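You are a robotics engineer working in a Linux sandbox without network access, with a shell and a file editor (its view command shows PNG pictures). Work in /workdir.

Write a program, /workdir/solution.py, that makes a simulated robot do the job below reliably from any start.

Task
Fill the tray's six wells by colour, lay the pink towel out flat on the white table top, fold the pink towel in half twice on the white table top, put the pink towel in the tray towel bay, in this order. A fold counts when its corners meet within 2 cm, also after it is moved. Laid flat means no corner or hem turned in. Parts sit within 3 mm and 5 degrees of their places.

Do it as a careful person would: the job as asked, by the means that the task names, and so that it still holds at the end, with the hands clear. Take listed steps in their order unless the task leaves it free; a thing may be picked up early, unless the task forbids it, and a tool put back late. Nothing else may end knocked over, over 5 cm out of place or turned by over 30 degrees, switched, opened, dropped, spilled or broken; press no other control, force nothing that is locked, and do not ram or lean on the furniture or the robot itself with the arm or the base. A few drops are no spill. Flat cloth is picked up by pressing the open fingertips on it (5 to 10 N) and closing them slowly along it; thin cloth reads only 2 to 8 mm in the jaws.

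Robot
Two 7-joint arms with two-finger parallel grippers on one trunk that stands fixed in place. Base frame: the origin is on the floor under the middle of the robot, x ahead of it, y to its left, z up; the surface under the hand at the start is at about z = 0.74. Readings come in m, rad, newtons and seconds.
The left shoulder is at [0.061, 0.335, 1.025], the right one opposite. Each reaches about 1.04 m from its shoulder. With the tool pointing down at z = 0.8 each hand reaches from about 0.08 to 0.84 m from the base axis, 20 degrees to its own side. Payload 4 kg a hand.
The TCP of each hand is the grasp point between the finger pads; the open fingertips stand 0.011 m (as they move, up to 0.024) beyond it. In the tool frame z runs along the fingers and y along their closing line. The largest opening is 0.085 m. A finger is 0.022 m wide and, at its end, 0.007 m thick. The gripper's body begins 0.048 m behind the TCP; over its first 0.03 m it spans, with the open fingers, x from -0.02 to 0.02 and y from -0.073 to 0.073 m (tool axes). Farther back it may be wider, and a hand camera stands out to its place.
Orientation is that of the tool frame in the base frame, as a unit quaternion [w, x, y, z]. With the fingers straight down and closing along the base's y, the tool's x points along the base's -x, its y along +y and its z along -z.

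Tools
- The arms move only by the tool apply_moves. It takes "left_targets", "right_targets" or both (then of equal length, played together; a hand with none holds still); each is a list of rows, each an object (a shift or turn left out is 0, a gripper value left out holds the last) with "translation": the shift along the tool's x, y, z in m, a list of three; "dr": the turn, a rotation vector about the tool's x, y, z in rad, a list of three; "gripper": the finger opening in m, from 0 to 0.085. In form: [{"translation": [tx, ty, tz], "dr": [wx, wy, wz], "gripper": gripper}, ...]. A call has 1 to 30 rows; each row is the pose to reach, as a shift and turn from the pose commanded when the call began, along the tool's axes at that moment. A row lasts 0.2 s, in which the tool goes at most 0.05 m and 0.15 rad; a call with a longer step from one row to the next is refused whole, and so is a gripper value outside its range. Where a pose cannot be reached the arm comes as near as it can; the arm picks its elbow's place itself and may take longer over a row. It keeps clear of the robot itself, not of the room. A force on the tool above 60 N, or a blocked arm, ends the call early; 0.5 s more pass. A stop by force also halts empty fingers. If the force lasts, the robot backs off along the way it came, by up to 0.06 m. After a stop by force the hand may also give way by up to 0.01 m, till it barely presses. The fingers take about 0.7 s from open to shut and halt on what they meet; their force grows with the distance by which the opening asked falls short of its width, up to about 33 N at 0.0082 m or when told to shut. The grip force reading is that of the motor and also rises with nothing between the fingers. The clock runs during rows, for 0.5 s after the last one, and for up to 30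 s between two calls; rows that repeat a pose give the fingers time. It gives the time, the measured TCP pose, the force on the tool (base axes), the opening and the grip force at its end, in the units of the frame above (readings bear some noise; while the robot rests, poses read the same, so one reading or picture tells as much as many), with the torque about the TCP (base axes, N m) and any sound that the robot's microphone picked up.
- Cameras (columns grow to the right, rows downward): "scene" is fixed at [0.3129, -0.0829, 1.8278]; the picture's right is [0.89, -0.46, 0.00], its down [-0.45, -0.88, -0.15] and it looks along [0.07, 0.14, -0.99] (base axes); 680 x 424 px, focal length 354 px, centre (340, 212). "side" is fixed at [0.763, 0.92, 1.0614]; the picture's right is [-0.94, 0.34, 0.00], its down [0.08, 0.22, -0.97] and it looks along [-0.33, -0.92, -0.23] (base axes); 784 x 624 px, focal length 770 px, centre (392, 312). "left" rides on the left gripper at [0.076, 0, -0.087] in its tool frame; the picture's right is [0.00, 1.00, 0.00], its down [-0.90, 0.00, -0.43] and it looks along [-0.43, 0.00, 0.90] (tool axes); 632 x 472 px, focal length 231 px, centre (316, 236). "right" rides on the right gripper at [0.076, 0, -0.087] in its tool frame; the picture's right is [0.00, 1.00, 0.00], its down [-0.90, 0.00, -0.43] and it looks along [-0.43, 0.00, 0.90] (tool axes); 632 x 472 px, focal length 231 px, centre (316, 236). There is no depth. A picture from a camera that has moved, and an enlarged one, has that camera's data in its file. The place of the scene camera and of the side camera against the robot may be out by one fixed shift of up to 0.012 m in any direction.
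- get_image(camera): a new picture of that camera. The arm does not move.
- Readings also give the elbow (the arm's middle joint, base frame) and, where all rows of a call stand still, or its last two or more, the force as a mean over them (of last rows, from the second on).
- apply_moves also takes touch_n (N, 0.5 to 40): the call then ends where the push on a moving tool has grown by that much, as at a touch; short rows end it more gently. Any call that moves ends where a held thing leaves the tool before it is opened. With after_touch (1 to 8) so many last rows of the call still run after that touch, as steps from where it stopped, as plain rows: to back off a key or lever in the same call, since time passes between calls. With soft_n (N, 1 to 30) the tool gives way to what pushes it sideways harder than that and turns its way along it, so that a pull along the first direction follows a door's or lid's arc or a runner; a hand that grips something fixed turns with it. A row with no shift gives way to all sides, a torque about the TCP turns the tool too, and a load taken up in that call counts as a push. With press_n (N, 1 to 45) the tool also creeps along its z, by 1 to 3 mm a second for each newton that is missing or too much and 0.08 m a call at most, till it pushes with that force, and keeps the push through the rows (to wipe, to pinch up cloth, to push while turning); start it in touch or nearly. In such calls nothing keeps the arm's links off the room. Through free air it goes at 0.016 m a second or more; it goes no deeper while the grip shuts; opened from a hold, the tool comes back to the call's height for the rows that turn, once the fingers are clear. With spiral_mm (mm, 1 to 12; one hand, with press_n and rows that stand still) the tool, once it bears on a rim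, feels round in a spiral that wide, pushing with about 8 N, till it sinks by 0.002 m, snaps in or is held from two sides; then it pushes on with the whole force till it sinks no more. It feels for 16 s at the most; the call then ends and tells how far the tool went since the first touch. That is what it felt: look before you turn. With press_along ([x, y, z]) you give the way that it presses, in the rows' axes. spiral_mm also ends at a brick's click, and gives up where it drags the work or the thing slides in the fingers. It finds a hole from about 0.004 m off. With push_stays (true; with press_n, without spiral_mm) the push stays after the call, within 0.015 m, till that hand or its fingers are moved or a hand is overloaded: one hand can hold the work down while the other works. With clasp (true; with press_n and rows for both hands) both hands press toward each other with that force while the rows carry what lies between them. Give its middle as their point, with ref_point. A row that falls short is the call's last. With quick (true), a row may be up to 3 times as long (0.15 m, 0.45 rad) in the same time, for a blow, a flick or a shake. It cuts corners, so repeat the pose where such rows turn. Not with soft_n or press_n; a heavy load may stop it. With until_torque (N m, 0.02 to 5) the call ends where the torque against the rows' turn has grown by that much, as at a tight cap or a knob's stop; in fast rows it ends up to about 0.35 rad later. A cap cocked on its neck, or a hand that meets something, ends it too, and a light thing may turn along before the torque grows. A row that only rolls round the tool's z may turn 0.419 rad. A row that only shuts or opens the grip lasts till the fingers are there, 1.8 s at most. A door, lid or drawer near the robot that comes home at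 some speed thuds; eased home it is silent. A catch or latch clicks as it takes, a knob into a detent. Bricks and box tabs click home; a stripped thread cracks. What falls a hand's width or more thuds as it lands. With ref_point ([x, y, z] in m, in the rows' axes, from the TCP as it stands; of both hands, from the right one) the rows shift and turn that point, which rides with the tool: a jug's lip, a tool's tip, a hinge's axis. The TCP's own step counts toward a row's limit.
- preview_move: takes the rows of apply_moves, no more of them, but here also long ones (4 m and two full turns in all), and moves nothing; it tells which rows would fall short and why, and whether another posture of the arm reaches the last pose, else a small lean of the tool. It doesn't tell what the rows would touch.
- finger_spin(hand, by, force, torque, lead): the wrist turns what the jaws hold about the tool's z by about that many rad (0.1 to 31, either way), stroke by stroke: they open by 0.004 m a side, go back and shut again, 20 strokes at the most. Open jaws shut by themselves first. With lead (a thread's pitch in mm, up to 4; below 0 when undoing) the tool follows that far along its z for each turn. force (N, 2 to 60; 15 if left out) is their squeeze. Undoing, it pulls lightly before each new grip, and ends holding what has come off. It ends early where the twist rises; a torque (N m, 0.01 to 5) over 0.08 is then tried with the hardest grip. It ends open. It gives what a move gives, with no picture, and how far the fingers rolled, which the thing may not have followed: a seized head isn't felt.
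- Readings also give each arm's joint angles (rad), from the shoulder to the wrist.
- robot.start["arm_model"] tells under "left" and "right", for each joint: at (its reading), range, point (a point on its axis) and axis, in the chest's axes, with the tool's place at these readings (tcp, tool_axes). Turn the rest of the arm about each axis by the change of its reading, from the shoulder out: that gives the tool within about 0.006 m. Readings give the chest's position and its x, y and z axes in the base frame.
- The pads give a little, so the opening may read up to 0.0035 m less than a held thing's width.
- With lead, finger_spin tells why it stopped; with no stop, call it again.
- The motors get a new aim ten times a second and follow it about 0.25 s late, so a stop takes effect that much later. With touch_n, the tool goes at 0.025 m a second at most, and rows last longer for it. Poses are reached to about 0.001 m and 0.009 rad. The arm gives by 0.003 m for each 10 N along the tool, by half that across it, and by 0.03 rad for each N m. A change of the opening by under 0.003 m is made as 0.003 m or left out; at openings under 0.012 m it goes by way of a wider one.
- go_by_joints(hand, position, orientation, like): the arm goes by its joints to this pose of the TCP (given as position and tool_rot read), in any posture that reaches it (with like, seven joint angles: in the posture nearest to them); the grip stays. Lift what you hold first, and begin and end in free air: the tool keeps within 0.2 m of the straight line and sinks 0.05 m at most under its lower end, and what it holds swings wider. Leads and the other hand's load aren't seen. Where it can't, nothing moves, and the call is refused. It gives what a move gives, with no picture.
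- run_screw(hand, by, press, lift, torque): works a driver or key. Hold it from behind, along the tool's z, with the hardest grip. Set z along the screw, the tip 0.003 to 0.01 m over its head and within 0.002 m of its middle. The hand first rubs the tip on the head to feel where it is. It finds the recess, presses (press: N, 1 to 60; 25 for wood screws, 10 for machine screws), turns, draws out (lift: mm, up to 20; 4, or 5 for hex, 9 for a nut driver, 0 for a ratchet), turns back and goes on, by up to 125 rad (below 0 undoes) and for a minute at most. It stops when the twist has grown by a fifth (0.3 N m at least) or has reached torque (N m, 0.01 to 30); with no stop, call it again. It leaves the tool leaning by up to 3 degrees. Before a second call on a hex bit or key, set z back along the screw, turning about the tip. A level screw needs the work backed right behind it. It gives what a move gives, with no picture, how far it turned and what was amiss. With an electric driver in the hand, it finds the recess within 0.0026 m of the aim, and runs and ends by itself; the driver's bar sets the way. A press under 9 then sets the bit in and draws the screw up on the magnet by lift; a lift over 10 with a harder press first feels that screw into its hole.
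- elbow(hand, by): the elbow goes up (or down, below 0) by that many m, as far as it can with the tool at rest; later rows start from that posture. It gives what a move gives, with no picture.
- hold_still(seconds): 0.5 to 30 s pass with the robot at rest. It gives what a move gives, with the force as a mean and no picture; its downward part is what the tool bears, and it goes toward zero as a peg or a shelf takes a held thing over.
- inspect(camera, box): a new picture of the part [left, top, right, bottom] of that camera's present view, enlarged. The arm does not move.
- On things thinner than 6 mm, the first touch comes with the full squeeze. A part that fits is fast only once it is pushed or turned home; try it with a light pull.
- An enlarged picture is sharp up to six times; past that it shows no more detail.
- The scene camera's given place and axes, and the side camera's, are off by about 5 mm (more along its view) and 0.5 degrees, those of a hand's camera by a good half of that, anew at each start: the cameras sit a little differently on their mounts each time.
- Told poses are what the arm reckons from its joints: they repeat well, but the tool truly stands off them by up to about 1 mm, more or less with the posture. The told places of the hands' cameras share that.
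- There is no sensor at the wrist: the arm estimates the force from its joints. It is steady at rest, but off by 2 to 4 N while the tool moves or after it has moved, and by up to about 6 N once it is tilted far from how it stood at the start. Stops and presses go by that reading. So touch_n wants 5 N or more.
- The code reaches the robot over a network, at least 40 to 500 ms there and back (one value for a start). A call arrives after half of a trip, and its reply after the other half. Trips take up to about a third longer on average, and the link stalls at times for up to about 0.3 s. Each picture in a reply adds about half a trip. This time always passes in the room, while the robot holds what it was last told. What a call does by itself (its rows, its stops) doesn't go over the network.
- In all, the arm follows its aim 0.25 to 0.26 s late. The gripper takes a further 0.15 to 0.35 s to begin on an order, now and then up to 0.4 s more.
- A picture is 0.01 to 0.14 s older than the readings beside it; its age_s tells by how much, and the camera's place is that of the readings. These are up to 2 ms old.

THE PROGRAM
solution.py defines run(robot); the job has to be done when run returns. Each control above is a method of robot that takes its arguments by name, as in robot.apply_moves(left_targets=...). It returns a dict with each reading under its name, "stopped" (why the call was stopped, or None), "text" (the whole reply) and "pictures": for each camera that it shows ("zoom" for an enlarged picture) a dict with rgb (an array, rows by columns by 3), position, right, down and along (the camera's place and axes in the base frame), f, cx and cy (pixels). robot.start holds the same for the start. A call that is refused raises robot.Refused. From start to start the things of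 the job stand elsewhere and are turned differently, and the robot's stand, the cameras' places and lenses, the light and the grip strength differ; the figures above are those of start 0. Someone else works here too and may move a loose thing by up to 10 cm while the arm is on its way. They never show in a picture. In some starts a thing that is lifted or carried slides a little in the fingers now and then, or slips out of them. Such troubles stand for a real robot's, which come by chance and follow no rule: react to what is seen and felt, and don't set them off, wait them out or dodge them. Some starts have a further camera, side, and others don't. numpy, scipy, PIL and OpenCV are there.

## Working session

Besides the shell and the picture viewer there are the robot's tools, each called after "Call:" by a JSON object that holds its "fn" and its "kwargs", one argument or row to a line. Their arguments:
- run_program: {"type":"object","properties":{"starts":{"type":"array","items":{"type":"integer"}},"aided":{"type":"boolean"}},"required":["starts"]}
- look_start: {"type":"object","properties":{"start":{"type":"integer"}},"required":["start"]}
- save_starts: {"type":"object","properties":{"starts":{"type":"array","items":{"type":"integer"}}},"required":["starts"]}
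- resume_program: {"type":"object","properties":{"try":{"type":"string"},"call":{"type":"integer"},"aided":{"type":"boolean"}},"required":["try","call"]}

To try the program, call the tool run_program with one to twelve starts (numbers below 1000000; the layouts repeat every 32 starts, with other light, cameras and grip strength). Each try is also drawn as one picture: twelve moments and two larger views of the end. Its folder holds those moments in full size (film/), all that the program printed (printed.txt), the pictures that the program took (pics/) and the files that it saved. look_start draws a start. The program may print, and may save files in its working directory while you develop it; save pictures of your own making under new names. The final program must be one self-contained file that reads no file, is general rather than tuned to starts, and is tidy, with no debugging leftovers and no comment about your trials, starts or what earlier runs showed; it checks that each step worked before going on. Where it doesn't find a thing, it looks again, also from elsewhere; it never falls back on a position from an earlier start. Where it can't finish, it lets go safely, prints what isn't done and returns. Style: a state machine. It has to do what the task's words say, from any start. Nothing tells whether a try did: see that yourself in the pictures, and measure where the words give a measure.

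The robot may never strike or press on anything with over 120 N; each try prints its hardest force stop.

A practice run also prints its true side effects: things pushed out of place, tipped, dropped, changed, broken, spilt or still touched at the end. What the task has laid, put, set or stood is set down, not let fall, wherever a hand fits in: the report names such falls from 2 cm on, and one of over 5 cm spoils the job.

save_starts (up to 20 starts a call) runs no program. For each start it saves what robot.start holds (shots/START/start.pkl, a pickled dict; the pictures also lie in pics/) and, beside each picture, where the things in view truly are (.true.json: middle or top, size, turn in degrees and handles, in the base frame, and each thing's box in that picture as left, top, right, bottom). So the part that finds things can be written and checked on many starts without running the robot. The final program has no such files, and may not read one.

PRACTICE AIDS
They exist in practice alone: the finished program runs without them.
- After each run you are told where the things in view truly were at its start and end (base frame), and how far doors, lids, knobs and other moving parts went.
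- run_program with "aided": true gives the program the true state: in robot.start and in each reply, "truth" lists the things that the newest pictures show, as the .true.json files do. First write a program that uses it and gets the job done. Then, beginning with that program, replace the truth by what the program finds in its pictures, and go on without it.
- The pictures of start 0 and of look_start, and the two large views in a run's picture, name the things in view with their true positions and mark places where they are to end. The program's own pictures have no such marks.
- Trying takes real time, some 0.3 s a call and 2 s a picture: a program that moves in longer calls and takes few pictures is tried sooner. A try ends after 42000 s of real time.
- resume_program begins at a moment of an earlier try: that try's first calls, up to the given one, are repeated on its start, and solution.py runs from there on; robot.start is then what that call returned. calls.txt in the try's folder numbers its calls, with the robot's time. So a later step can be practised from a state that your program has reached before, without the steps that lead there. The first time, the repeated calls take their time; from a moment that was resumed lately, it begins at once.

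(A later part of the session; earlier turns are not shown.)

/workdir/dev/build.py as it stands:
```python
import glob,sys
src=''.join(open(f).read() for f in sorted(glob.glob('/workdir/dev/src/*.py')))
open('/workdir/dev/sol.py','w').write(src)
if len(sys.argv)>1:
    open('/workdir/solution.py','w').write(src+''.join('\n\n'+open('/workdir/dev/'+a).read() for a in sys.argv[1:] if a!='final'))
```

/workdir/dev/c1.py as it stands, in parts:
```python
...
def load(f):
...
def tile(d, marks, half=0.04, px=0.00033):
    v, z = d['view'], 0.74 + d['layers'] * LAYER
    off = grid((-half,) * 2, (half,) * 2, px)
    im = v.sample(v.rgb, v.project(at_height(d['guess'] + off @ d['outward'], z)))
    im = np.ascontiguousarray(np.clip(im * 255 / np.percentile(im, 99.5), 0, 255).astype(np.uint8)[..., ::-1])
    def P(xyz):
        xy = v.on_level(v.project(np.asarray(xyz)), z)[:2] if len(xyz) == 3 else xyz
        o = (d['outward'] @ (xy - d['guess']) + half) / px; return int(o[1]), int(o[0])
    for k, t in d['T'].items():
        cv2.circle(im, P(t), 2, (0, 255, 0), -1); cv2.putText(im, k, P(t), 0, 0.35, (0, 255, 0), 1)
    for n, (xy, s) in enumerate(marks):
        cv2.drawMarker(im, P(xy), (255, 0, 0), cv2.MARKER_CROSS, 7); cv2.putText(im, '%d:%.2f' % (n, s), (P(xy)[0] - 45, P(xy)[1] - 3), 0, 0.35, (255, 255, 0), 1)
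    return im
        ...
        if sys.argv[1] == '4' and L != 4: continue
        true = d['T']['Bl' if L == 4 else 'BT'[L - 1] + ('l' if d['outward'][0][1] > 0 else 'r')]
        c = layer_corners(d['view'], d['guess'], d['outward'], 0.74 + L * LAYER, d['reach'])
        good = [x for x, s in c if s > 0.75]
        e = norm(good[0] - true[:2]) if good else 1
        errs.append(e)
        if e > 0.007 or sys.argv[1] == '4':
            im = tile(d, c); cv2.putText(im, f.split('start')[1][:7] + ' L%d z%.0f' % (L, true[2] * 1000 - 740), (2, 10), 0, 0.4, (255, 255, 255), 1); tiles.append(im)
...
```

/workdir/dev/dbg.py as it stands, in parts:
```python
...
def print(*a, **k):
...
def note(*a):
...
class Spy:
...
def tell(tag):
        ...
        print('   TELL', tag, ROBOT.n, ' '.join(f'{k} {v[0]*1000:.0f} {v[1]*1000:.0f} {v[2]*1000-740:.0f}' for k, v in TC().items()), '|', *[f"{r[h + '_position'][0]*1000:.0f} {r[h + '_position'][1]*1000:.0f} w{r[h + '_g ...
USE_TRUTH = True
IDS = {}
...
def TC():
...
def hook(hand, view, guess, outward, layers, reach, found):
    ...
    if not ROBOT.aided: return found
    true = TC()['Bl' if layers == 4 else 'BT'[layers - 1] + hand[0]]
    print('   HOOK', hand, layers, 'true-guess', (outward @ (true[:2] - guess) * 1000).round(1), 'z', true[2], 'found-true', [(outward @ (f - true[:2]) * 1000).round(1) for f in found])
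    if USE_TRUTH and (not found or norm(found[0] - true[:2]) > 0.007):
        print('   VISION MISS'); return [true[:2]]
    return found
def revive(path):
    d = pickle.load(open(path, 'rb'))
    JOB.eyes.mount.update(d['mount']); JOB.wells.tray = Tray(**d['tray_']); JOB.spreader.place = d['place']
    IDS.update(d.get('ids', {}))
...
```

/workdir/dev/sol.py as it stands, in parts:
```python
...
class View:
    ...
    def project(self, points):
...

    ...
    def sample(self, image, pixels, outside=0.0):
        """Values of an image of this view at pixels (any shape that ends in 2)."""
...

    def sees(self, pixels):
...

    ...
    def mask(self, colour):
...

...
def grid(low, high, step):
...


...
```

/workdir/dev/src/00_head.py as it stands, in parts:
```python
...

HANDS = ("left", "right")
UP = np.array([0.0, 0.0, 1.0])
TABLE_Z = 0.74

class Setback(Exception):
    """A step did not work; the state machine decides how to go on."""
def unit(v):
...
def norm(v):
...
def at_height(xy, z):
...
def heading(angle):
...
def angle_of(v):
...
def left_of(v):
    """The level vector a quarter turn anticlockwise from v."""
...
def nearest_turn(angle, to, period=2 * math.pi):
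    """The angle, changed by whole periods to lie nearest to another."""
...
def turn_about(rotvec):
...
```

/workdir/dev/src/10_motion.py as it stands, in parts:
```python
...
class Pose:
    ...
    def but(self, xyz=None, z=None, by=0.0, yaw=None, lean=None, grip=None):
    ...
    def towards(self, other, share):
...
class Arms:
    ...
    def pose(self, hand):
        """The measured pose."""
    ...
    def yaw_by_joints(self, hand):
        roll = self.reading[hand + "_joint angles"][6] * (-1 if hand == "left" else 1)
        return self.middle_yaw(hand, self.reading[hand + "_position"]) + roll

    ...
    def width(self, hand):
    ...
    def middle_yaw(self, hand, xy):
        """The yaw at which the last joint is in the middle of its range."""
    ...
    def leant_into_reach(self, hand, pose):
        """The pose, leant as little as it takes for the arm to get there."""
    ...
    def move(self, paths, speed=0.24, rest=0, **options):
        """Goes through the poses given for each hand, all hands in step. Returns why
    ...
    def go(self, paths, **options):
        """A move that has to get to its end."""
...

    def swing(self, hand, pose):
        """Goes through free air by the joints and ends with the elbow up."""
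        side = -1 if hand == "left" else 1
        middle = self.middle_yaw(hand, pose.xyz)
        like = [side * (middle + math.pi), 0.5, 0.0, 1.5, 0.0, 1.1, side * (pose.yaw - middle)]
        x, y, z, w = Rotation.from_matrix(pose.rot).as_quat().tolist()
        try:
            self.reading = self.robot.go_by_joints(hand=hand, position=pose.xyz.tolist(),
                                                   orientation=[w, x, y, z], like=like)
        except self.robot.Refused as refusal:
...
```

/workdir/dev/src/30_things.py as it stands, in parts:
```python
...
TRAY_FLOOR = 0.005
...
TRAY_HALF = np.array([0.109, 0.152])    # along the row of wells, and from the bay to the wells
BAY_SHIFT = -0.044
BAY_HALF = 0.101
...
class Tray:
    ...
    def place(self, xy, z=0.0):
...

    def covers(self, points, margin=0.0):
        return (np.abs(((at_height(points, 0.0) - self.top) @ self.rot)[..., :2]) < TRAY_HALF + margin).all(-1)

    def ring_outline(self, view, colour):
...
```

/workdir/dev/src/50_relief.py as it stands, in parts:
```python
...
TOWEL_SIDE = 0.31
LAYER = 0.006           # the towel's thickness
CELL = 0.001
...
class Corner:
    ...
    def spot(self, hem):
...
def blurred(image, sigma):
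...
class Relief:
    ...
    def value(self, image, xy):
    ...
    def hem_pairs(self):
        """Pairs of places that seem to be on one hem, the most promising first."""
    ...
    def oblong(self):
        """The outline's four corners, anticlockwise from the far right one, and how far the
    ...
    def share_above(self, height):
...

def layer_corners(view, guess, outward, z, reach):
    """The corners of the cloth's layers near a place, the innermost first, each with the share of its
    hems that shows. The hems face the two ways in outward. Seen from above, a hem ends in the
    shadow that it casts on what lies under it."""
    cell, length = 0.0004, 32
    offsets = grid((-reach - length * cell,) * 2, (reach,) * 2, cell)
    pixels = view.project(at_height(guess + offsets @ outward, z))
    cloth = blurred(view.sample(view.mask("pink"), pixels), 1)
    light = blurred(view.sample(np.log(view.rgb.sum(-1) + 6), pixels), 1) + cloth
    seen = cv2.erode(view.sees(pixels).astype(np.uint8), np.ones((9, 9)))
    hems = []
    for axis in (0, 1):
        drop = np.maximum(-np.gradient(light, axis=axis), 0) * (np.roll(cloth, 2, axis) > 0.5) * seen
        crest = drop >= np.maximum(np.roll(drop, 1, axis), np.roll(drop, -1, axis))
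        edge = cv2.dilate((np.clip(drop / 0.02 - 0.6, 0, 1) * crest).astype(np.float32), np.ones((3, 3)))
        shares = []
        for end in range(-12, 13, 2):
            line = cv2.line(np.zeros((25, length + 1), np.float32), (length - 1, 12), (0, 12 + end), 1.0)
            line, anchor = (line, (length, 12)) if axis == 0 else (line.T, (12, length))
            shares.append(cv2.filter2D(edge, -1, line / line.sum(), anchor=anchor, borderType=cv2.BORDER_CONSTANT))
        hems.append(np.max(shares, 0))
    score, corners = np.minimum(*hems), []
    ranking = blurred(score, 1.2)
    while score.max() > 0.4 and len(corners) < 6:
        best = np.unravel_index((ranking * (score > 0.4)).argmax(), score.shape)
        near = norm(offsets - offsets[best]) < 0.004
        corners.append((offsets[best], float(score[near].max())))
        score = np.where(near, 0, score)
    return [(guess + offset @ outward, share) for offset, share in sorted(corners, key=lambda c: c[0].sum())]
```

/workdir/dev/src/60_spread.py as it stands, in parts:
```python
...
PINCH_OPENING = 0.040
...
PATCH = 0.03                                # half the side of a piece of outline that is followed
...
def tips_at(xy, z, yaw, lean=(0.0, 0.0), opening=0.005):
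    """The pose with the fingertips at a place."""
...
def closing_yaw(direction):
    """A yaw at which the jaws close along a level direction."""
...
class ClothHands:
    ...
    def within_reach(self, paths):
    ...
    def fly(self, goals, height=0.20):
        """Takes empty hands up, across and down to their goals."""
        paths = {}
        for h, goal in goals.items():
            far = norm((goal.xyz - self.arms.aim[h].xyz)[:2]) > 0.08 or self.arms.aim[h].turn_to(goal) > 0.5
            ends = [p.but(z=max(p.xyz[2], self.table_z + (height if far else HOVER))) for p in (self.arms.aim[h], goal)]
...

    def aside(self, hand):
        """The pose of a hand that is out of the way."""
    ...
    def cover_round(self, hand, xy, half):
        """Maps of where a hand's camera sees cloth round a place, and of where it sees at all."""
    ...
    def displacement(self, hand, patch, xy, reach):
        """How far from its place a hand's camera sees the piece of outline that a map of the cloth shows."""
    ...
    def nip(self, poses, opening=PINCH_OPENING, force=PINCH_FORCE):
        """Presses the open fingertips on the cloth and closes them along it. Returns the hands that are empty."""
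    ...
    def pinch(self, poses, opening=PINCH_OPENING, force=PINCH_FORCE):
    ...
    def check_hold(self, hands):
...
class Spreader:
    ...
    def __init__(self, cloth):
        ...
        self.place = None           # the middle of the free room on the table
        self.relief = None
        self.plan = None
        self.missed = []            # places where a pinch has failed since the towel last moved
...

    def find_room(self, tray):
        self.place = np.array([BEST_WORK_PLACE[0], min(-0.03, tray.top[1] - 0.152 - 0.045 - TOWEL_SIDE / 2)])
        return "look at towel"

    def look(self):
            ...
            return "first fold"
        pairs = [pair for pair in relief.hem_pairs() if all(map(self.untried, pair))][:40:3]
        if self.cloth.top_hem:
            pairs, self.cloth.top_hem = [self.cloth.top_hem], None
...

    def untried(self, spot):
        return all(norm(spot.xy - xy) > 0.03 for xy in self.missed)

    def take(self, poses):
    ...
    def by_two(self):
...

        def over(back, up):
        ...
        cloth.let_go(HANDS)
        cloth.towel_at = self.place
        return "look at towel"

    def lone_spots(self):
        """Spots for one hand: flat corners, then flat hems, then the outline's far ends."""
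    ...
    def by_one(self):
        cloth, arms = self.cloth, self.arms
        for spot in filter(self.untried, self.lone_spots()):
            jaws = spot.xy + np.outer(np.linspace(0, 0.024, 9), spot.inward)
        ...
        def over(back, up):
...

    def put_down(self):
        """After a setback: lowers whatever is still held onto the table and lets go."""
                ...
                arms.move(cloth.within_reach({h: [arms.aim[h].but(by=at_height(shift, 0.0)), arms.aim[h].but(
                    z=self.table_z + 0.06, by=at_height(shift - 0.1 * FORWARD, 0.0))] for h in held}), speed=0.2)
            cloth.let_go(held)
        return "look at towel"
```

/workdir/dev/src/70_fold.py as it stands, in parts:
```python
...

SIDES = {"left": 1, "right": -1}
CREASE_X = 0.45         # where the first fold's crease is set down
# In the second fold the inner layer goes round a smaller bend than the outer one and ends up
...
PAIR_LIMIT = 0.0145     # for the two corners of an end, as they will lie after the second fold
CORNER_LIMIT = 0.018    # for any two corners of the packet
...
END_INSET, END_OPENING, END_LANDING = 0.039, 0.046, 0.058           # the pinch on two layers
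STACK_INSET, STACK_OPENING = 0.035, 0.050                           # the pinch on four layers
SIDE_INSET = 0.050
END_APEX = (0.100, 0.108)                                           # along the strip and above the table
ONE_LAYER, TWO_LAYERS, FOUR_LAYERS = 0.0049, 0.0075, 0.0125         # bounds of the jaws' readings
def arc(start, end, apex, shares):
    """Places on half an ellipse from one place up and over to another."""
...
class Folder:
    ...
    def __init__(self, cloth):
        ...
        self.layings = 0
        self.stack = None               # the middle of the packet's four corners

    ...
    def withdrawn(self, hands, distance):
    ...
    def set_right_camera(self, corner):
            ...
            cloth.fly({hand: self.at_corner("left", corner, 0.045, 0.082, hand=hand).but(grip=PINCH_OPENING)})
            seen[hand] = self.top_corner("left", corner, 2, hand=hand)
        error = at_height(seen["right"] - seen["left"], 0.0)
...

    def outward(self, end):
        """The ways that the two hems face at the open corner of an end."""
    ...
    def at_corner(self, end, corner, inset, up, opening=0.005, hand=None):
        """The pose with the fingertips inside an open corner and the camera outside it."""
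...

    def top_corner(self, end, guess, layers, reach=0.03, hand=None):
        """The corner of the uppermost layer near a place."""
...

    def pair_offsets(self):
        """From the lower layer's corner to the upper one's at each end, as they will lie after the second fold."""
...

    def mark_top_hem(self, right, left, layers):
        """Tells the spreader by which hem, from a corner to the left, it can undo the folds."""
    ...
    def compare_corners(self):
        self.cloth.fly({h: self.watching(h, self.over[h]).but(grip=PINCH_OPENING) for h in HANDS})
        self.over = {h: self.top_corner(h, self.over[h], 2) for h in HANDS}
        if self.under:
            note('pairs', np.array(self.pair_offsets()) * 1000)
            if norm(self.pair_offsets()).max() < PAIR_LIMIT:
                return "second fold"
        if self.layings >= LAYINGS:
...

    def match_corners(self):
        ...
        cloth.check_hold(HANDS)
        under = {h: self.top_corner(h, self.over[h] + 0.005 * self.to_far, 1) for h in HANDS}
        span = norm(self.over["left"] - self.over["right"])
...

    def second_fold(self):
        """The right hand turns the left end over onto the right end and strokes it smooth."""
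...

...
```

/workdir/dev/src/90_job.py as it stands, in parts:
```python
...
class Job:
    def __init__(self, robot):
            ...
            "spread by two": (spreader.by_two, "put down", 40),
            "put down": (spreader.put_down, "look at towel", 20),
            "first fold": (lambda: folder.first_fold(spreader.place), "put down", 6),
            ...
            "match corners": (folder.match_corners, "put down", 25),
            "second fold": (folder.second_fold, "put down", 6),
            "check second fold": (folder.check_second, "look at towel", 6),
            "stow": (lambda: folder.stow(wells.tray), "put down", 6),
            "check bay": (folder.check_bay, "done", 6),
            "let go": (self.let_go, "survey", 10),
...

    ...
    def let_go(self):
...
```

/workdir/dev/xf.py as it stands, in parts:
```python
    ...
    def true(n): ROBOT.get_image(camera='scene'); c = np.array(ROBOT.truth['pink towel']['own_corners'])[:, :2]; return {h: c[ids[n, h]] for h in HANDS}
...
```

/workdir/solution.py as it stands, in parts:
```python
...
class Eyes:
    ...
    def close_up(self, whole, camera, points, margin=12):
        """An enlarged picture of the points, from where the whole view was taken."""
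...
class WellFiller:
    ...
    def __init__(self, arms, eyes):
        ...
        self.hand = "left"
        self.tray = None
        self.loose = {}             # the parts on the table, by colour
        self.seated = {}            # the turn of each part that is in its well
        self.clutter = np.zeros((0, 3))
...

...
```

View /workdir/dev/m1.png

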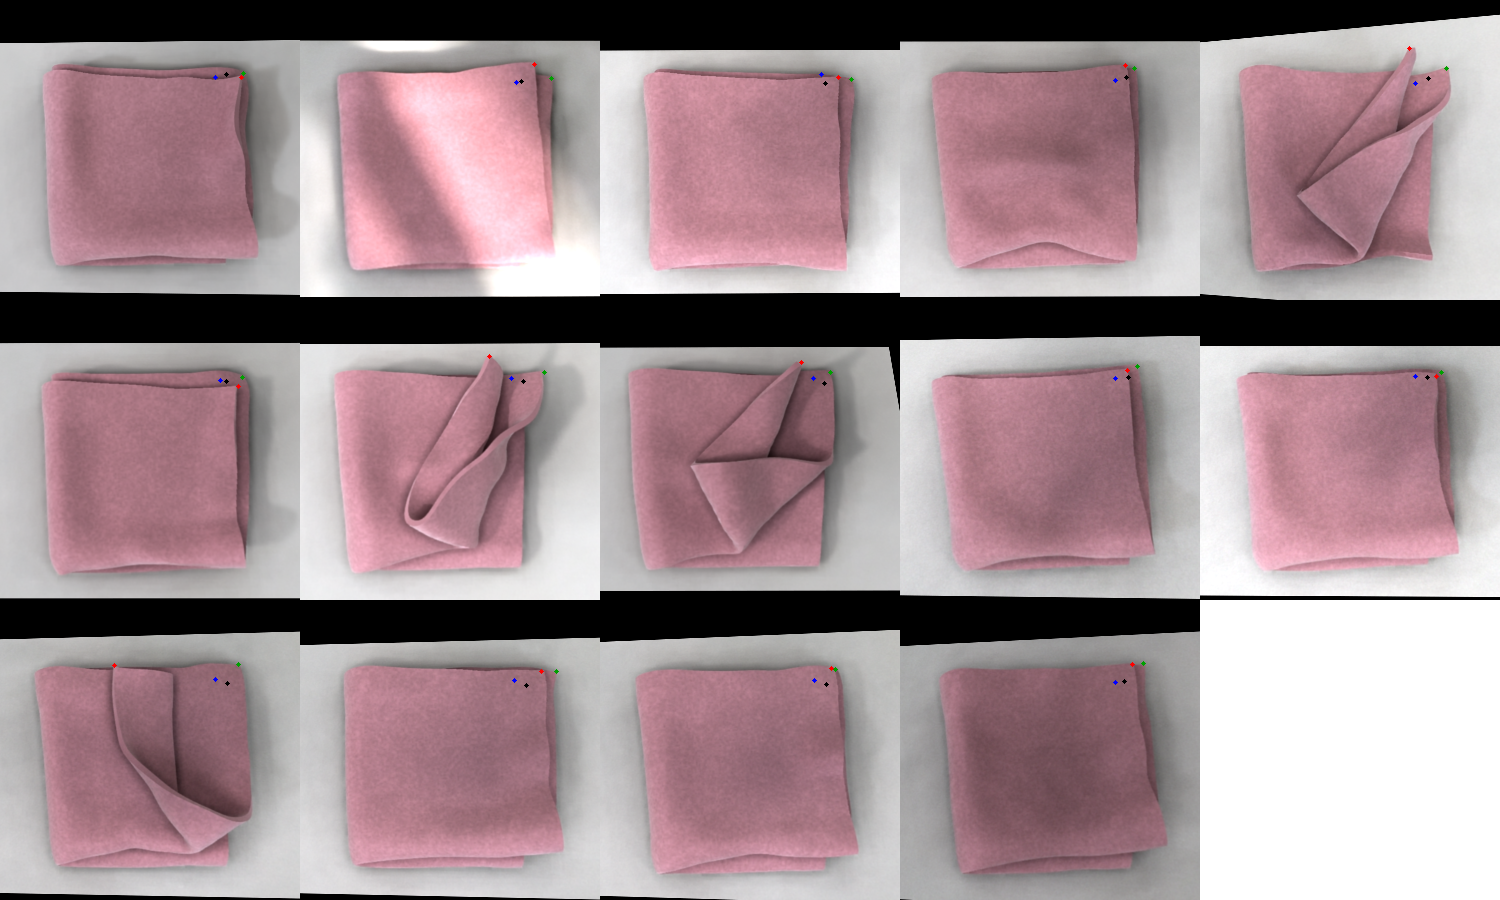

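```bash
cd /workdir/dev; python3 - <<'EOT'
import re
def sub(f, a, b, n=1):
    s = open(f).read(); assert s.count(a) >= 1, (f, a); open(f, 'w').write(s.replace(a, b, n))
# posture
sub('src/10_motion.py', '''    def swing(self, hand, pose):
        """Goes through free air by the joints and ends with the elbow up."""
        side = -1 if hand == "left" else 1
        middle = self.middle_yaw(hand, pose.xyz)
        like = [side * (middle + math.pi), 0.5, 0.0, 1.5, 0.0, 1.1, side * (pose.yaw - middle)]
        x, y, z, w''', '''    def easy_joints(self, hand, pose):
        """Roughly the joint angles that reach a pose with the elbow up."""
        middle = self.middle_yaw(hand, pose.xyz)
        return [-SIDES[hand] * (middle + math.pi), 0.5, 0.0, 1.5, 0.0, 1.1, -SIDES[hand] * (pose.yaw - middle)]

    def wound_up(self, hand):
        """Whether the shoulder has drifted far from its easy posture."""
        joints = self.reading[hand + "_joint angles"]
        return abs(joints[0] - self.easy_joints(hand, self.aim[hand])[0]) > 1.3 or joints[1] < 0.1

    def swing(self, hand, pose):
        """Goes through free air by the joints and ends in the easy posture."""
        x, y, z, w''')
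sub('src/10_motion.py', 'like=like)', 'like=self.easy_joints(hand, pose))')
sub('src/10_motion.py', '''[6] * (-1 if hand == "left" else 1)''', '''[6] * -SIDES[hand]''')
sub('src/00_head.py', 'HANDS = ("left", "right")\n', 'HANDS = ("left", "right")\nSIDES = {"left": 1, "right": -1}\n')
sub('src/60_spread.py', '''        paths = {}
        for h, goal in goals.items():
            far =''', '''        for h in filter(self.arms.wound_up, goals):
            note('unwind', h, self.arms.reading[h + '_joint angles'])
            self.arms.move(self.within_reach({h: [self.arms.aim[h].but(z=self.table_z + 0.28)]}))
            self.arms.swing(h, self.aside(h))
        paths = {}
        for h, goal in goals.items():
            far =''')
# corners
sub('src/50_relief.py', '''    return [(guess + offset @ outward, share) for offset, share in sorted(corners, key=lambda c: c[0].sum())]''',
'''    return [(guess + offset @ outward, share) for offset, share in sorted(corners, key=lambda c: c[0].sum())]
''')
s = open('src/70_fold.py').read()
s = s.replace('SIDES = {"left": 1, "right": -1}\n', '')
a = s.index('    def top_corner'); b = s.index('    def pair_offsets')
s = s[:a] + '''    def corners_near(self, end, guess, layers, reach=0.03, hand=None):
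        """The corners that show near a place, that of the uppermost layer first."""
        hand, z = hand or end, self.table_z + layers * LAYER
        view = self.eyes.close_up(self.eyes.look(hand), hand, at_height(guess + np.outer([-reach - 0.015, reach], [1, 1]), z))
        found = layer_corners(view, guess, self.outward(end), z, reach)
        least = max([0.85] + [share for _, share in found]) - 0.13
        found = [xy for xy, share in found if share > least]
        found = hook(end, view, guess, self.outward(end), layers, reach, found)
        if not found:
            raise Setback("a corner of the towel is not where it should be")
        return found

''' + s[b:]
s = s.replace('self.top_corner("left", corner, 2, hand=hand)', 'self.corners_near("left", corner, 2, hand=hand)[0]')
s = s.replace('self.top_corner(h, self.over[h], 2)', 'self.corners_near(h, self.over[h], 2)[0]')
s = s.replace('self.top_corner(h, self.over[h] + 0.005 * self.to_far, 1)', 'self.corners_near(h, self.over[h] + 0.005 * self.to_far, 1)[0]')
s = s.replace('''            if norm(self.pair_offsets()).max() < PAIR_LIMIT:
''', '''            if norm(self.pair_offsets()).max() < PAIR_LIMIT and norm(self.over["left"] - self.under["left"]) < CORNER_LIMIT:
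''')
a = s.index('    def second_fold')
s = s[:a] + '''    def along_strip(self, xyz, lean=0.0):
        """The pose of the right hand with its fingertips at a place and its jaws closing along the strip."""
        yaw = nearest_turn(closing_yaw(self.to_left), self.arms.middle_yaw("right", self.over["left"]), math.pi)
        return self.arms.leant_into_reach("right", tips_at(xyz, xyz[2], yaw, lean * self.to_left))

    def second_fold(self):
        """The right hand turns the left end over onto the right end."""
        cloth, arms, tips = self.cloth, self.arms, self.along_strip
        left, right = ((self.under[h] + self.over[h]) / 2 for h in HANDS)
        to_left = self.to_left = unit(left - right)
        to_far = self.to_far = -left_of(to_left)
        low = at_height(left - END_INSET * to_left - SIDE_INSET * to_far, self.table_z + 2 * LAYER)
        top = at_height(low[:2] - END_APEX[0] * to_left, self.table_z + END_APEX[1])
        cloth.fly({"left": cloth.aside("left"), "right": tips(top).but(grip=END_OPENING)})
        patch = cloth.cover_round("right", right, PATCH)[0]
        cloth.nip({"right": arms.leant_into_reach("right", tips_at(low, low[2], tips(low).yaw, opening=END_OPENING))},
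                  END_OPENING, END_FORCE)
        tell('pinched2')
        if arms.width("right") < TWO_LAYERS:
            cloth.let_go(["right"], END_OPENING)
            self.layings += 1
            return "compare corners"
        rise = arc(low, at_height(2 * top - low, low[2]), top[2] - low[2], np.arange(1, 7) / 12)
        arms.go({"right": [tips(xyz) for xyz in rise]}, speed=0.2, rest=1)
        cloth.check_hold(["right"])
        moved = cloth.displacement("right", patch, right, 0.036)
        self.stack = np.array([self.under["right"], self.over["right"]]) + moved
        tell('top2')
        end = at_height(right + moved - SIDE_INSET * to_far + END_LANDING * to_left, self.table_z + 0.035)
        fall = arc(at_height(2 * top - end, end[2]), end, top[2] - end[2], np.arange(7, 13) / 12)
        arms.go({"right": [tips(xyz, 0.96 * min(1.0, k / 5)) for k, xyz in enumerate(fall, 1)]}, speed=0.2)
        cloth.check_hold(["right"])
        tell('held2')
        arms.go({"right": arms.aim["right"].but(by=UP * 0.004, grip=0.030)})
        arms.go({"right": [self.withdrawn(["right"], 0.05)["right"], tips(at_height(end[:2] - 0.05 * to_left, self.table_z + 0.12))]})
        tell('open2')
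        cloth.towel_at = right + moved + 0.075 * (to_left - to_far)
        self.strokes = list(STROKE_LANES)
        return "stroke"

    def stroke(self):
        """The closed fingertips push the end, which the pinch has left turned back, over into its place."""
        for lane in self.strokes.pop(0):
            path = [self.along_strip(at_height(self.stack.mean(0) + along * self.to_left - lane * self.to_far, self.table_z + up))
                    for along, up in STROKE]
            self.cloth.fly({"right": path[0].but(grip=0.0)}, height=0.12)
            self.arms.go({"right": path[1:]}, speed=0.09)
            tell('end2')
        return "check second fold"

    def is_packet(self, relief, floor=0.0):
        """Whether the towel is a square of half its side with nothing turned back on top."""
        outline, bulge, dent = relief.oblong()
        sides = norm(np.roll(outline, -1, 0) - outline)
        note('packet?', sides * 1000, bulge * 1000, dent * 1000, np.array([relief.share_above(floor + k * LAYER) for k in (3, 5, 6, 7)]))
        return np.abs(sides - 0.161).max() < 0.02 and max(bulge, dent) < 0.018 and relief.share_above(floor + 7 * LAYER) < 0.025

    def packet_corners(self, guess, floor=0.0):
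        """The corners that show at the packet's open end: the top layer's, and those that stand out under it."""
        hand = min(HANDS, key=lambda h: norm(guess - self.arms.shoulder[h][:2]) - 0.3 * (h == "right"))
        other = HANDS[hand == "left"]
        self.cloth.fly({other: self.cloth.aside(other)})
        self.cloth.fly({hand: self.at_corner("right", guess, 0.045, 0.082 + floor, hand=hand).but(grip=PINCH_OPENING)})
        return np.array(self.corners_near("right", guess, 3 + floor / LAYER, 0.035, hand))

    def corners_meet(self):
        gap = norm(self.stack[:, None] - self.stack).max()
        note('packet corners', ((self.stack - self.stack[:2].mean(0)) @ self.outward("right").T * 1000).round().tolist(), 'EST', gap * 1000)
        return hook2(gap) < CORNER_LIMIT

    def check_second(self):
        """Sees that the towel is a square packet and that its four corners meet. The lower two are
        known from before they were covered."""
        if not self.is_packet(self.cloth.relief()):
            if self.strokes:
                return "stroke"
            raise Setback("the second fold has gone wrong")
        self.stack = np.vstack([self.stack[:2], self.packet_corners(self.stack[:2].mean(0))])
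        if not self.corners_meet():
            self.mark_top_hem(self.stack[2], self.stack[2] + 0.14 * self.to_left, 4)
            raise Setback("the second fold's corners do not meet")
        return "stow"

    def stow(self, tray):
        """One hand takes all four layers next to the corners and draws the packet down into the bay."""
        cloth, arms = self.cloth, self.arms
        corner = self.stack[[0, 1, 2, -1]].mean(0)
        start = corner + STACK_INSET * self.to_left - SIDE_INSET * self.to_far
        body = corner + TOWEL_SIDE / 4 * (self.to_left - self.to_far) - start
        turn = nearest_turn(angle_of(tray.rot[:2, 1]) - angle_of(self.to_left), 0)
        trail = heading(angle_of(body) + turn)
        end = tray.place([0.0, BAY_SHIFT + 0.01])[:2] - (norm(body) - 0.012) * trail
        hand = min(HANDS, key=lambda h: max(norm(xy - arms.shoulder[h][:2]) for xy in (start, end + 0.05 * trail)))
        other = HANDS[hand == "left"]
        yaw = nearest_turn(closing_yaw(self.to_left), arms.middle_yaw(hand, (start + end) / 2), math.pi)
        cloth.fly({other: cloth.aside(other)})
        cloth.nip({hand: arms.leant_into_reach(hand, tips_at(start, self.table_z + 4 * LAYER, yaw, opening=STACK_OPENING))},
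                  STACK_OPENING, STACK_FORCE)
        tell('pinched3')
        if arms.width(hand) < FOUR_LAYERS:
            cloth.let_go([hand], STACK_OPENING)
            return "check second fold"
        lift = [tips_at(start + d * unit(body), self.table_z + z, yaw) for d, z in ((0.03, 0.083), (0.073, 0.198))]
        lay = [tips_at(end + d * trail, self.table_z + TRAY_FLOOR + z, yaw + turn) for d, z in STOW]
        arms.go(cloth.within_reach({hand: lift + [lift[-1].towards(lay[0], k / 4) for k in range(1, 5)]}), speed=0.18, rest=2)
        cloth.check_hold([hand])
        tell('carried')
        arms.go(cloth.within_reach({hand: lay[1:]}), speed=0.12)
        tell('held3')
        arms.go({hand: arms.aim[hand].but(grip=STACK_OPENING)}, press_n=5)
        arms.go(cloth.within_reach({hand: [arms.aim[hand].but(by=UP * 0.08)]}))
        tell('stowed')
        rot = turn_about(UP * turn)[:2, :2]
        self.stack = end + (self.stack - start) @ rot.T
        self.to_left, self.to_far = rot @ self.to_left, rot @ self.to_far
        cloth.towel_at = end + rot @ body
        return "check bay"

    def check_bay(self, tray):
        """Sees that the packet lies inside the bay, and that its corners still meet."""
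        relief = self.cloth.relief()
        note('in bay', (np.abs(tray.local(relief.outline) - [0.0, BAY_SHIFT]).max(0)) * 1000, (tray.local(relief.middle) - [0.0, BAY_SHIFT]) * 1000)
        if not self.is_packet(relief, TRAY_FLOOR) or not tray.in_bay(relief.outline, 0.006).all():
            raise Setback("the towel does not lie neatly in the bay")
        seen = self.packet_corners(relief.oblong()[0][0] - 0.005 * (self.to_far - self.to_left), TRAY_FLOOR)
        moved = seen[[0, -1]].mean(0) - self.stack[[2, -1]].mean(0)
        self.stack = np.vstack([self.stack[:2] + moved, seen])
        if not self.corners_meet():
            raise Setback("the towel's corners no longer meet")
        return "done"
'''
s = s.replace('''STACK_INSET, STACK_OPENING = 0.035, 0.050                           # the pinch on four layers
''', '''STACK_INSET, STACK_OPENING, STACK_FORCE = 0.040, 0.060, 9.0         # the pinch on four layers
END_FORCE = 7.5
STROKE = ((0.13, 0.10), (0.13, 0.034), (0.10, 0.028), (0.053, 0.027), (0.028, 0.030), (0.012, 0.09))
STROKE_LANES = ((0.038, 0.11), (0.13, 0.075, 0.02))
STOW = ((0.099, 0.192), (0.099, 0.13), (0.062, 0.096), (0.012, 0.066), (-0.02, 0.052), (0.0, 0.014))
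''').replace("self.stack = None               # the middle of the packet's four corners", "self.strokes = []\n        self.stack = None               # the packet's corners: the lower two, the top one, and others that show")
open('src/70_fold.py', 'w').write(s)
sub('src/30_things.py', '''    def covers(self, points, margin=0.0):
        return (np.abs(((at_height(points, 0.0) - self.top) @ self.rot)[..., :2]) < TRAY_HALF + margin).all(-1)
''', '''    def local(self, points):
        return ((at_height(points, 0.0) - self.top) @ self.rot)[..., :2]

    def covers(self, points, margin=0.0):
        return (np.abs(self.local(points)) < TRAY_HALF + margin).all(-1)

    def in_bay(self, points, margin=0.0):
        return (np.abs(self.local(points) - [0.0, BAY_SHIFT]) < BAY_HALF + margin).all(-1)
''')
# spreader: keep off the tray, take out of the bay
f = 'src/60_spread.py'
sub(f, '''    def find_room(self, tray):
''', '''    def find_room(self, tray):
        self.tray = tray
''')
sub(f, '''        self.relief = None
''', '''        self.tray = None
        self.relief = None
''')
sub(f, '''        pairs = [pair for pair in relief.hem_pairs() if all(map(self.untried, pair))][:40:3]
''', '''        if self.tray.in_bay(relief.middle):
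            return "take out"
        pairs = [pair for pair in relief.hem_pairs() if all(map(self.usable, pair))][:40:3]
''')
sub(f, '''    def untried(self, spot):
        return all(norm(spot.xy - xy) > 0.03 for xy in self.missed)
''', '''    def usable(self, spot):
        return all(norm(spot.xy - xy) > 0.03 for xy in self.missed) and not self.tray.covers(spot.xy, 0.04)
''')
sub(f, 'filter(self.untried, self.lone_spots())', 'filter(self.usable, self.lone_spots())')
sub(f, '''    def put_down(self):''', '''    def take_out(self):
        """Takes a towel that has to be folded anew out of the bay."""
        cloth, arms, relief = self.cloth, self.arms, self.relief
        places = relief.low + CELL * np.argwhere(relief.covered)
        places = places[self.tray.in_bay(places, -0.05)]
        if not len(places):
            return "spread by one"
        xy = places[norm(places - relief.oblong()[0][0]).argmin()]
        yaw = nearest_turn(closing_yaw(self.tray.rot[:2, 1]), arms.middle_yaw("left", xy), math.pi)
        cloth.fly({"right": cloth.aside("right")})
        z = self.table_z + max(TRAY_FLOOR + LAYER, relief.value(relief.height, xy))
        cloth.pinch({"left": arms.leant_into_reach("left", tips_at(xy, z, yaw, opening=PINCH_OPENING))})
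        away = at_height(unit(self.place - xy), 0.0)
        arms.go(cloth.within_reach({"left": [arms.aim["left"].but(by=UP * up + 0.3 * up * away) for up in (0.1, 0.2, 0.32)]}))
        return "put down"

    def put_down(self):''')
sub(f, '''            cloth.let_go(held)
        return "look at towel"''', '''                cloth.towel_at = self.place
            cloth.let_go(held)
        return "look at towel"''')
sub(f, 'z=self.table_z + 0.06, by=at_height(shift - 0.1', 'z=self.table_z + 0.05, by=at_height(shift - 0.1')
f = 'src/90_job.py'
sub(f, '''            "put down":''', '''            "take out": (spreader.take_out, "put down", 8),
            "put down":''')
sub(f, '''"second fold": (folder.second_fold, "put down", 6),
''', '''"second fold": (folder.second_fold, "put down", 16),
            "stroke": (folder.stroke, "check second fold", 16),
''')
sub(f, '''(folder.check_second, "look at towel", 6)''', '''(folder.check_second, "look at towel", 26)''')
sub(f, '''(folder.check_bay, "done", 6)''', '''(lambda: folder.check_bay(wells.tray), "look at towel", 6)''')
sub('dbg.py', "true = TC()['Bl' if layers == 4 else 'BT'[layers - 1] + hand[0]]", "true = TC()['Bl' if layers >= 3 else 'BT'[layers - 1] + hand[0]]")
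sub('dbg.py', "USE_TRUTH = True", "USE_TRUTH = False")
sub('dbg.py', "    if USE_TRUTH and (not found or norm(found[0] - true[:2]) > 0.007):\n        print('   VISION MISS'); return [true[:2]]", "    if not found or norm(found[0] - true[:2]) > 0.007: print('   VISION MISS')")
sub('dbg.py', "JOB.spreader.place = d['place']", "JOB.spreader.place = d['place']; JOB.spreader.tray = JOB.wells.tray")
EOT
cat > e46.py <<'EOT'
def hook2(gap):
    if JOB.arms.reading['time'] > LIMIT: return gap if gap < 0.03 else 0.0
    return 1.0 if JOB.wells.tray.in_bay(JOB.folder.stack[0]) else 0.0
def params():
    global END_LANDING, END_APEX, END_OPENING, END_FORCE, STACK_INSET, STACK_OPENING, STACK_FORCE, FOUR_LAYERS
    END_OPENING, END_FORCE = [(0.046, 7.5), (0.058, 9.0)][RNG.integers(2)]; d = (END_OPENING - 0.046) / 2
    END_LANDING = RNG.choice([0.060, 0.066]) + d; END_APEX = (0.1, RNG.choice([0.088, 0.098]) - d)
    STACK_INSET, STACK_OPENING, STACK_FORCE = [(0.04, 0.06, 9.0), (0.047, 0.07, 9.0), (0.042, 0.066, 10.0)][RNG.integers(3)]; FOUR_LAYERS = 0.005
    note('PARAMS', END_OPENING, END_LANDING, END_APEX[1], STACK_OPENING)
LIMIT = 1300
def run(robot, state='prepare', path=None):
    global JOB, ROBOT, RNG
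    ROBOT = Spy(robot)
    RNG = np.random.default_rng(int(robot.start['left_position'][0] * 1e5))
    JOB = Job(ROBOT)
    if path: revive(path)
    look, second = JOB.states['look at towel'], JOB.states['second fold']
    JOB.states['look at towel'] = (lambda: look[0]() if JOB.arms.reading['time'] < LIMIT else 'done',) + look[1:]
    JOB.states['second fold'] = (lambda: params() or second[0](),) + second[1:]
    JOB.run(state)
    print('calls', ROBOT.n)
EOT
cat > e47.py <<'EOT'
_run = run
def run(robot):
    global LIMIT
    import glob
    LIMIT = robot.start['time'] + 150
    _run(robot, 'second fold', glob.glob('/workdir/runs/050_start18/k10_*')[0])
EOT
python3 build.py dbg.py e46.py e47.py; python3 -m pyflakes ../solution.py 2>/dev/null | head; python3 -c "import ast;ast.parse(open('../solution.py').read())"; grep -n "KEEP 10\|KEEP 9 " ../runs/050_start18/log.txt; python3 -c "
import pickle,glob;d=pickle.load(open(glob.glob('/workdir/runs/050_start18/k10_*')[0],'rb'));print(d['folder'],d['call'],d['ids'])"
```

```text
23:   KEEP 9 corner call 74 0.52
25:   KEEP 10 corner call 77 0.52
{'table_z': 0.74, 'to_left': array([0.0289268 , 0.99958153]), 'to_far': array([ 0.99958153, -0.0289268 ]), 'under': {'left': array([0.576, 0.07 ]), 'right': array([ 0.567, -0.241])}, 'over': {'left': array([0.58348142, 0.06453472]), 'right': array([ 0.55908468, -0.25052844])}, 'inset': {'left': 0.004, 'right': 0.004}, 'layings': 0, 'stack': None} 77 {'Tr': 0, 'Tl': 3, 'Bl': 2, 'Br': 1}
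```

Call:
{"fn": "resume_program", "kwargs": {
  "try": "050_start18",
  "call": 296,
  "aided": true
}}

```text
start 18: the program ran to its end; ended at 549 s after 140 calls; force stops 0; side effects: none; picture: runs/062_start18/film.png
truly, at the start (base frame, m): green mask cup middle [0.57, 0.319, 0.763], turned -73.0 degrees; orange scrub pot middle [0.599, 0.221, 0.765], turned -73.0 degrees; blue toner flask middle [0.617, 0.027, 0.783], turned -94.0 degrees; black charcoal tub middle [0.512, 0.017, 0.766], turned 38.0 degrees; red balm stick middle [0.565, 0.097, 0.771], turned 84.0 degrees; purple face roller middle [0.81, 0.39, 0.796], turned 39.0 degrees; pink towel middle [0.79, 0.198, 0.759], its own corners [[0.803, 0.211, 0.743], [0.9, 0.153, 0.748], [0.688, 0.125, 0.743], [0.773, 0.325, 0.744]], 36% lying open; white table top top [0.608, -0.256, 0.74], turned 90.0 degrees; tray towel bay top [0.39, 0.225, 0.745], turned 90.0 degrees; roller holder middle [0.648, 0.393, 0.753], turned -90.0 degrees; facial tray middle [0.39, 0.269, 0.752], turned -90.0 degrees
truly, at the end (base frame, m): green mask cup middle [0.463, 0.373, 0.768], turned -74.0 degrees; orange scrub pot middle [0.402, 0.392, 0.77], turned -44.0 degrees; blue toner flask middle [0.36, 0.35, 0.788], turned -93.0 degrees; black charcoal tub middle [0.305, 0.366, 0.771], turned 68.0 degrees; red balm stick middle [0.341, 0.398, 0.776], turned 144.0 degrees; purple face roller middle [0.411, 0.344, 0.801], turned 0.0 degrees; pink towel middle [0.386, 0.246, 0.761], its own corners [[0.455, 0.177, 0.748], [0.466, 0.231, 0.748], [0.458, 0.183, 0.761], [0.464, 0.175, 0.753]], 25% lying open; white table top top [0.608, -0.256, 0.74], turned 90.0 degrees; tray towel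 bay top [0.39, 0.224, 0.745], turned 90.0 degrees; facial tray middle [0.39, 0.268, 0.752], turned -90.0 degrees; roller holder middle [0.648, 0.393, 0.753], turned -90.0 degrees
```

```bash
cd /workdir/runs; d=$(ls -d [0-9]*_start* | sort | tail -1); grep -v "KEEP" $d/log.txt | cut -c1-190; cat $d/printed.txt | tail -5
```

```text
[ 380.9] == second fold None
[ 380.9] PARAMS 0.046 0.06 0.098 0.06
[ 394.8] pinched {'right': 0.0068} {'right': np.float64(0.0)}
   TELL pinched2 9 Tr 571 -230 13 Tl 579 54 16 Bl 578 60 12 Br 574 -224 3 | 360 560 w40.0 529 32 w6.8
[ 398.3] == compare corners None
   HOOK left 2 true-guess [7.5 0.1] z 0.753 found-true [array([0.1, 0.3])]
   HOOK right 2 true-guess [-22.2  11.8] z 0.753 found-true [array([ 3., -1.])]
[ 403.4] pairs [[19.541   8.1619]
 [-9.2634  3.4035]]
[ 403.4] == match corners None
[ 412.3] pinched {'left': 0.0027, 'right': 0.0032} {'left': np.float64(-1.0), 'right': np.float64(-0.5)}
   TELL pinched1 24 Tr 568 -225 17 Tl 582 65 19 Bl 593 68 2 Br 587 -223 3 | 581 54 w2.7 568 -215 w3.2
   HOOK left 1 true-guess [ 3.  -2.4] z 0.75 found-true [array([0.2, 1.2])]
   HOOK right 1 true-guess [-9.8 11.6] z 0.743 found-true [array([ 4.2, -2. ])]
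[ 420.2] laying {'left': array([0.5956, 0.0684]), 'right': array([ 0.5783, -0.2354])}
   TELL held1 34 Tr 548 -230 35 Tl 565 63 36 Bl 587 75 10 Br 588 -223 3 | 565 53 w2.7 548 -220 w2.7
[ 422.7] == compare corners None
   HOOK left 2 true-guess [ 1.5 -6.6] z 0.753 found-true [array([ 8.9, -2.6])]
   VISION MISS
   HOOK right 2 true-guess [  3.7 -11.3] z 0.754 found-true [array([2.3, 0.1]), array([-9.3, 17.7])]
[ 425.4] pairs [[ 20.7752  -1.8458]
 [ 14.3752 -18.5542]]
[ 425.4] == match corners None
[ 434.3] pinched {'left': 0.0032, 'right': 0.0032} {'left': np.float64(-1.0), 'right': np.float64(0.3)}
   TELL pinched1 49 Tr 564 -236 20 Tl 584 67 19 Bl 601 75 6 Br 600 -222 3 | 583 62 w3.2 564 -225 w3.2
   HOOK left 1 true-guess [-0.8  9.6] z 0.75 found-true [array([-0. ,  1.2])]
   HOOK right 1 true-guess [-18.6  28.8] z 0.743 found-true [array([ 4.2, -2.4])]
[ 442.3] laying {'left': array([0.61 , 0.078]), 'right': array([ 0.5907, -0.2422])}
   TELL held1 59 Tr 560 -237 38 Tl 580 68 36 Bl 601 78 10 Br 601 -223 3 | 579 62 w2.7 560 -225 w2.7
[ 445.2] == compare corners None
   HOOK left 2 true-guess [-10.    0.1] z 0.754 found-true [array([-0. ,  0.7]), array([13.2, -9.7])]
   HOOK right 2 true-guess [ 0.8 -6.7] z 0.753 found-true [array([-13.6,  13.5]), array([ 2. , -0.1])]
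   VISION MISS
[ 447.9] pairs [[ 7.1292  8.5524]
 [ 2.3292 -0.9524]]
[ 447.9] == second fold None
[ 447.9] PARAMS 0.046 0.066 0.088 0.06
[ 463.1] pinched {'right': 0.0088} {'right': np.float64(1.3)}
   TELL pinched2 77 Tr 593 -221 14 Tl 609 57 13 Bl 601 69 6 Br 606 -210 3 | 360 560 w40.4 557 36 w8.8
[ 465.3] displacement right [ 8. 19.] 0.0347 0.9833
   TELL top2 81 Tr 593 -221 14 Tl 605 -52 77 Bl 596 -49 53 Br 606 -210 3 | 360 560 w40.4 552 -65 w8.4
   TELL held2 83 Tr 593 -221 14 Tl 611 -129 39 Bl 604 -109 31 Br 606 -210 3 | 360 560 w40.4 557 -162 w7.6
   TELL open2 86 Tr 593 -221 14 Tl 620 -137 34 Bl 606 -115 35 Br 606 -210 3 | 360 560 w40.4 557 -191 w29.6
[ 472.5] == stroke None
   TELL end2 89 Tr 594 -222 10 Tl 609 -216 14 Bl 611 -154 40 Br 606 -210 3 | 360 560 w40.4 569 -196 w0.0
   TELL end2 92 Tr 594 -222 9 Tl 609 -216 12 Bl 603 -206 19 Br 606 -210 3 | 360 560 w40.4 497 -195 w0.0
[ 484.9] == check second fold None
[ 494.4] packet? [164.1159 154.0793 157.4739 162.3082] 5.6415 0.0 [0.9472 0.1011 0.0599 0.0166]
   HOOK right 3.0 true-guess [-3.3 -3.2] z 0.759 found-true [array([1.9, 0.2]), array([13.9,  4.6])]
[ 503.9] packet corners [[-1.0, 0.0], [1.0, -0.0], [-1.0, -3.0], [11.0, 1.0]] EST 12.7812
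[ 503.9] == stow None
[ 518.7] pinched {'right': 0.0156} {'right': np.float64(0.6)}
   TELL pinched3 116 Tr 600 -200 10 Tl 610 -192 18 Bl 597 -190 27 Br 610 -190 3 | 360 560 w40.4 559 -169 w15.6
   TELL carried 118 Tr 401 272 169 Tl 409 268 188 Bl 392 266 206 Br 410 286 165 | 360 560 w40.4 353 286 w14.9
   TELL held3 120 Tr 456 185 8 Tl 464 187 20 Bl 449 185 36 Br 468 212 10 | 360 560 w40.4 411 206 w14.4
   TELL stowed 123 Tr 455 177 8 Tl 464 175 13 Bl 458 183 21 Br 466 231 8 | 360 560 w40.4 409 207 w60.4
[ 529.8] == check bay None
[ 539.5] in bay [ 92.     102.2842] [-7.83   22.9365]
[ 539.5] packet? [148.846  158.2497 153.9035 158.3412] 6.7441 1.3251 [0.9873 0.4824 0.2214 0.0134]
   HOOK right 3.8333333333333335 true-guess [-2.9 -0.1] z 0.761 found-true [array([ 4.7, -1.3]), array([13.1,  1.5])]
[ 548.6] packet corners [[-1.0, 0.0], [1.0, -0.0], [0.0, -2.0], [9.0, 1.0]] EST 9.973
calls 140
```

```bash
cd /workdir/dev
python3 - <<'EOT'
s = open('src/50_relief.py').read()
a = s.index('def layer_corners')
s = s[:a] + '''def layer_corners(view, guess, outward, z, reach):
    """The corners of the cloth's layers near a place, that of the uppermost layer first. Their hems
    face the two ways in outward. Seen from above, a hem ends in the shadow that it casts on what
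    lies under it, and only the hems of the uppermost layer run on uncovered."""
    cell, length, farther = 0.0004, 32, 36
    offsets = grid((-reach - (length + farther) * cell,) * 2, (reach,) * 2, cell)
    pixels = view.project(at_height(guess + offsets @ outward, z))
    cloth = blurred(view.sample(view.mask("pink"), pixels), 1)
    light = blurred(view.sample(np.log(view.rgb.sum(-1) + 6), pixels), 1) + cloth
    seen = cv2.erode(view.sees(pixels).astype(np.uint8), np.ones((9, 9)))
    hems, run_on = [], []
    for axis in (0, 1):
        drop = np.maximum(-np.gradient(light, axis=axis), 0) * (np.roll(cloth, 2, axis) > 0.5) * seen
        crest = drop >= np.maximum(np.roll(drop, 1, axis), np.roll(drop, -1, axis))
        edge = cv2.dilate((np.clip(drop / 0.02 - 0.6, 0, 1) * crest).astype(np.float32), np.ones((3, 3)))
        shares = []
        for end in range(-12, 13, 2):
            line = cv2.line(np.zeros((25, length + 1), np.float32), (length - 1, 12), (0, 12 + end), 1.0)
            line, anchor = (line, (length, 12)) if axis == 0 else (line.T, (12, length))
            shares.append(cv2.filter2D(edge, -1, line / line.sum(), anchor=anchor, borderType=cv2.BORDER_CONSTANT))
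        hems.append(np.max(shares, 0))
        run_on.append(np.roll(cv2.dilate(hems[-1], np.ones((21, 1) if axis == 0 else (1, 21))), farther, 1 - axis))
    score = np.minimum(*hems) * (offsets > -reach).all(-1)
    ranking, least, corners = blurred(score, 1.2), max(0.85, score.max()) - 0.13, []
    while score.max() > least:
        best = np.unravel_index((ranking * (score > least)).argmax(), score.shape)
        corners.append((np.minimum(*run_on)[best] < 0.65, offsets[best].sum(), best))
        score = np.where(norm(offsets - offsets[best]) < 0.004, 0, score)
    return [guess + offsets[best] @ outward for *_, best in sorted(corners)]
'''
open('src/50_relief.py', 'w').write(s)
s = open('src/70_fold.py').read()
s = s.replace('''        least = max([0.85] + [share for _, share in found]) - 0.13
        found = [xy for xy, share in found if share > least]
''', '').replace('[-reach - 0.015, reach]', '[-reach - 0.02, reach]')
open('src/70_fold.py', 'w').write(s)
s = open('c1.py').read()
s = s.replace("for n, (xy, s) in enumerate(marks)", "for n, xy in enumerate(marks)").replace("'%d:%.2f' % (n, s), (P(xy)[0] - 45", "'%d' % n, (P(xy)[0] - 12").replace("good = [x for x, s in c if s > 0.75]", "good = c")
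s = s.replace("L != 4", "L < 3").replace("if L == 4", "if L >= 3").replace("        c = layer_corners", "        if true[2] > 0.79 or norm(true[:2] - d['guess']) > 0.04: continue\n        c = layer_corners").replace("e > 0.007 or", "e > 0.0055 or")
open('c1.py', 'w').write(s)
EOT
python3 build.py; python3 c1.py miss '../runs/053_*' '../runs/062_*'; cd ../runs; grep -n "KEEP" 062_start18/log.txt | tail -4; head -3 062_start18/calls.txt; wc -l 062_start18/calls.txt; ls 062_start18/pics | grep -c side
```

```text
227 miss 10 none 2 median 2.1538863898715555
58:   KEEP 11 relief call 104 0.28
60:   KEEP 12 corner call 109 0.28
70:   KEEP 13 relief call 135 0.25
73:   KEEP 14 corner call 140 0.25
1 7.9 s go_by_joints
2 15.9 s go_by_joints
3 17.3 s apply_moves
436 062_start18/calls.txt
0
```

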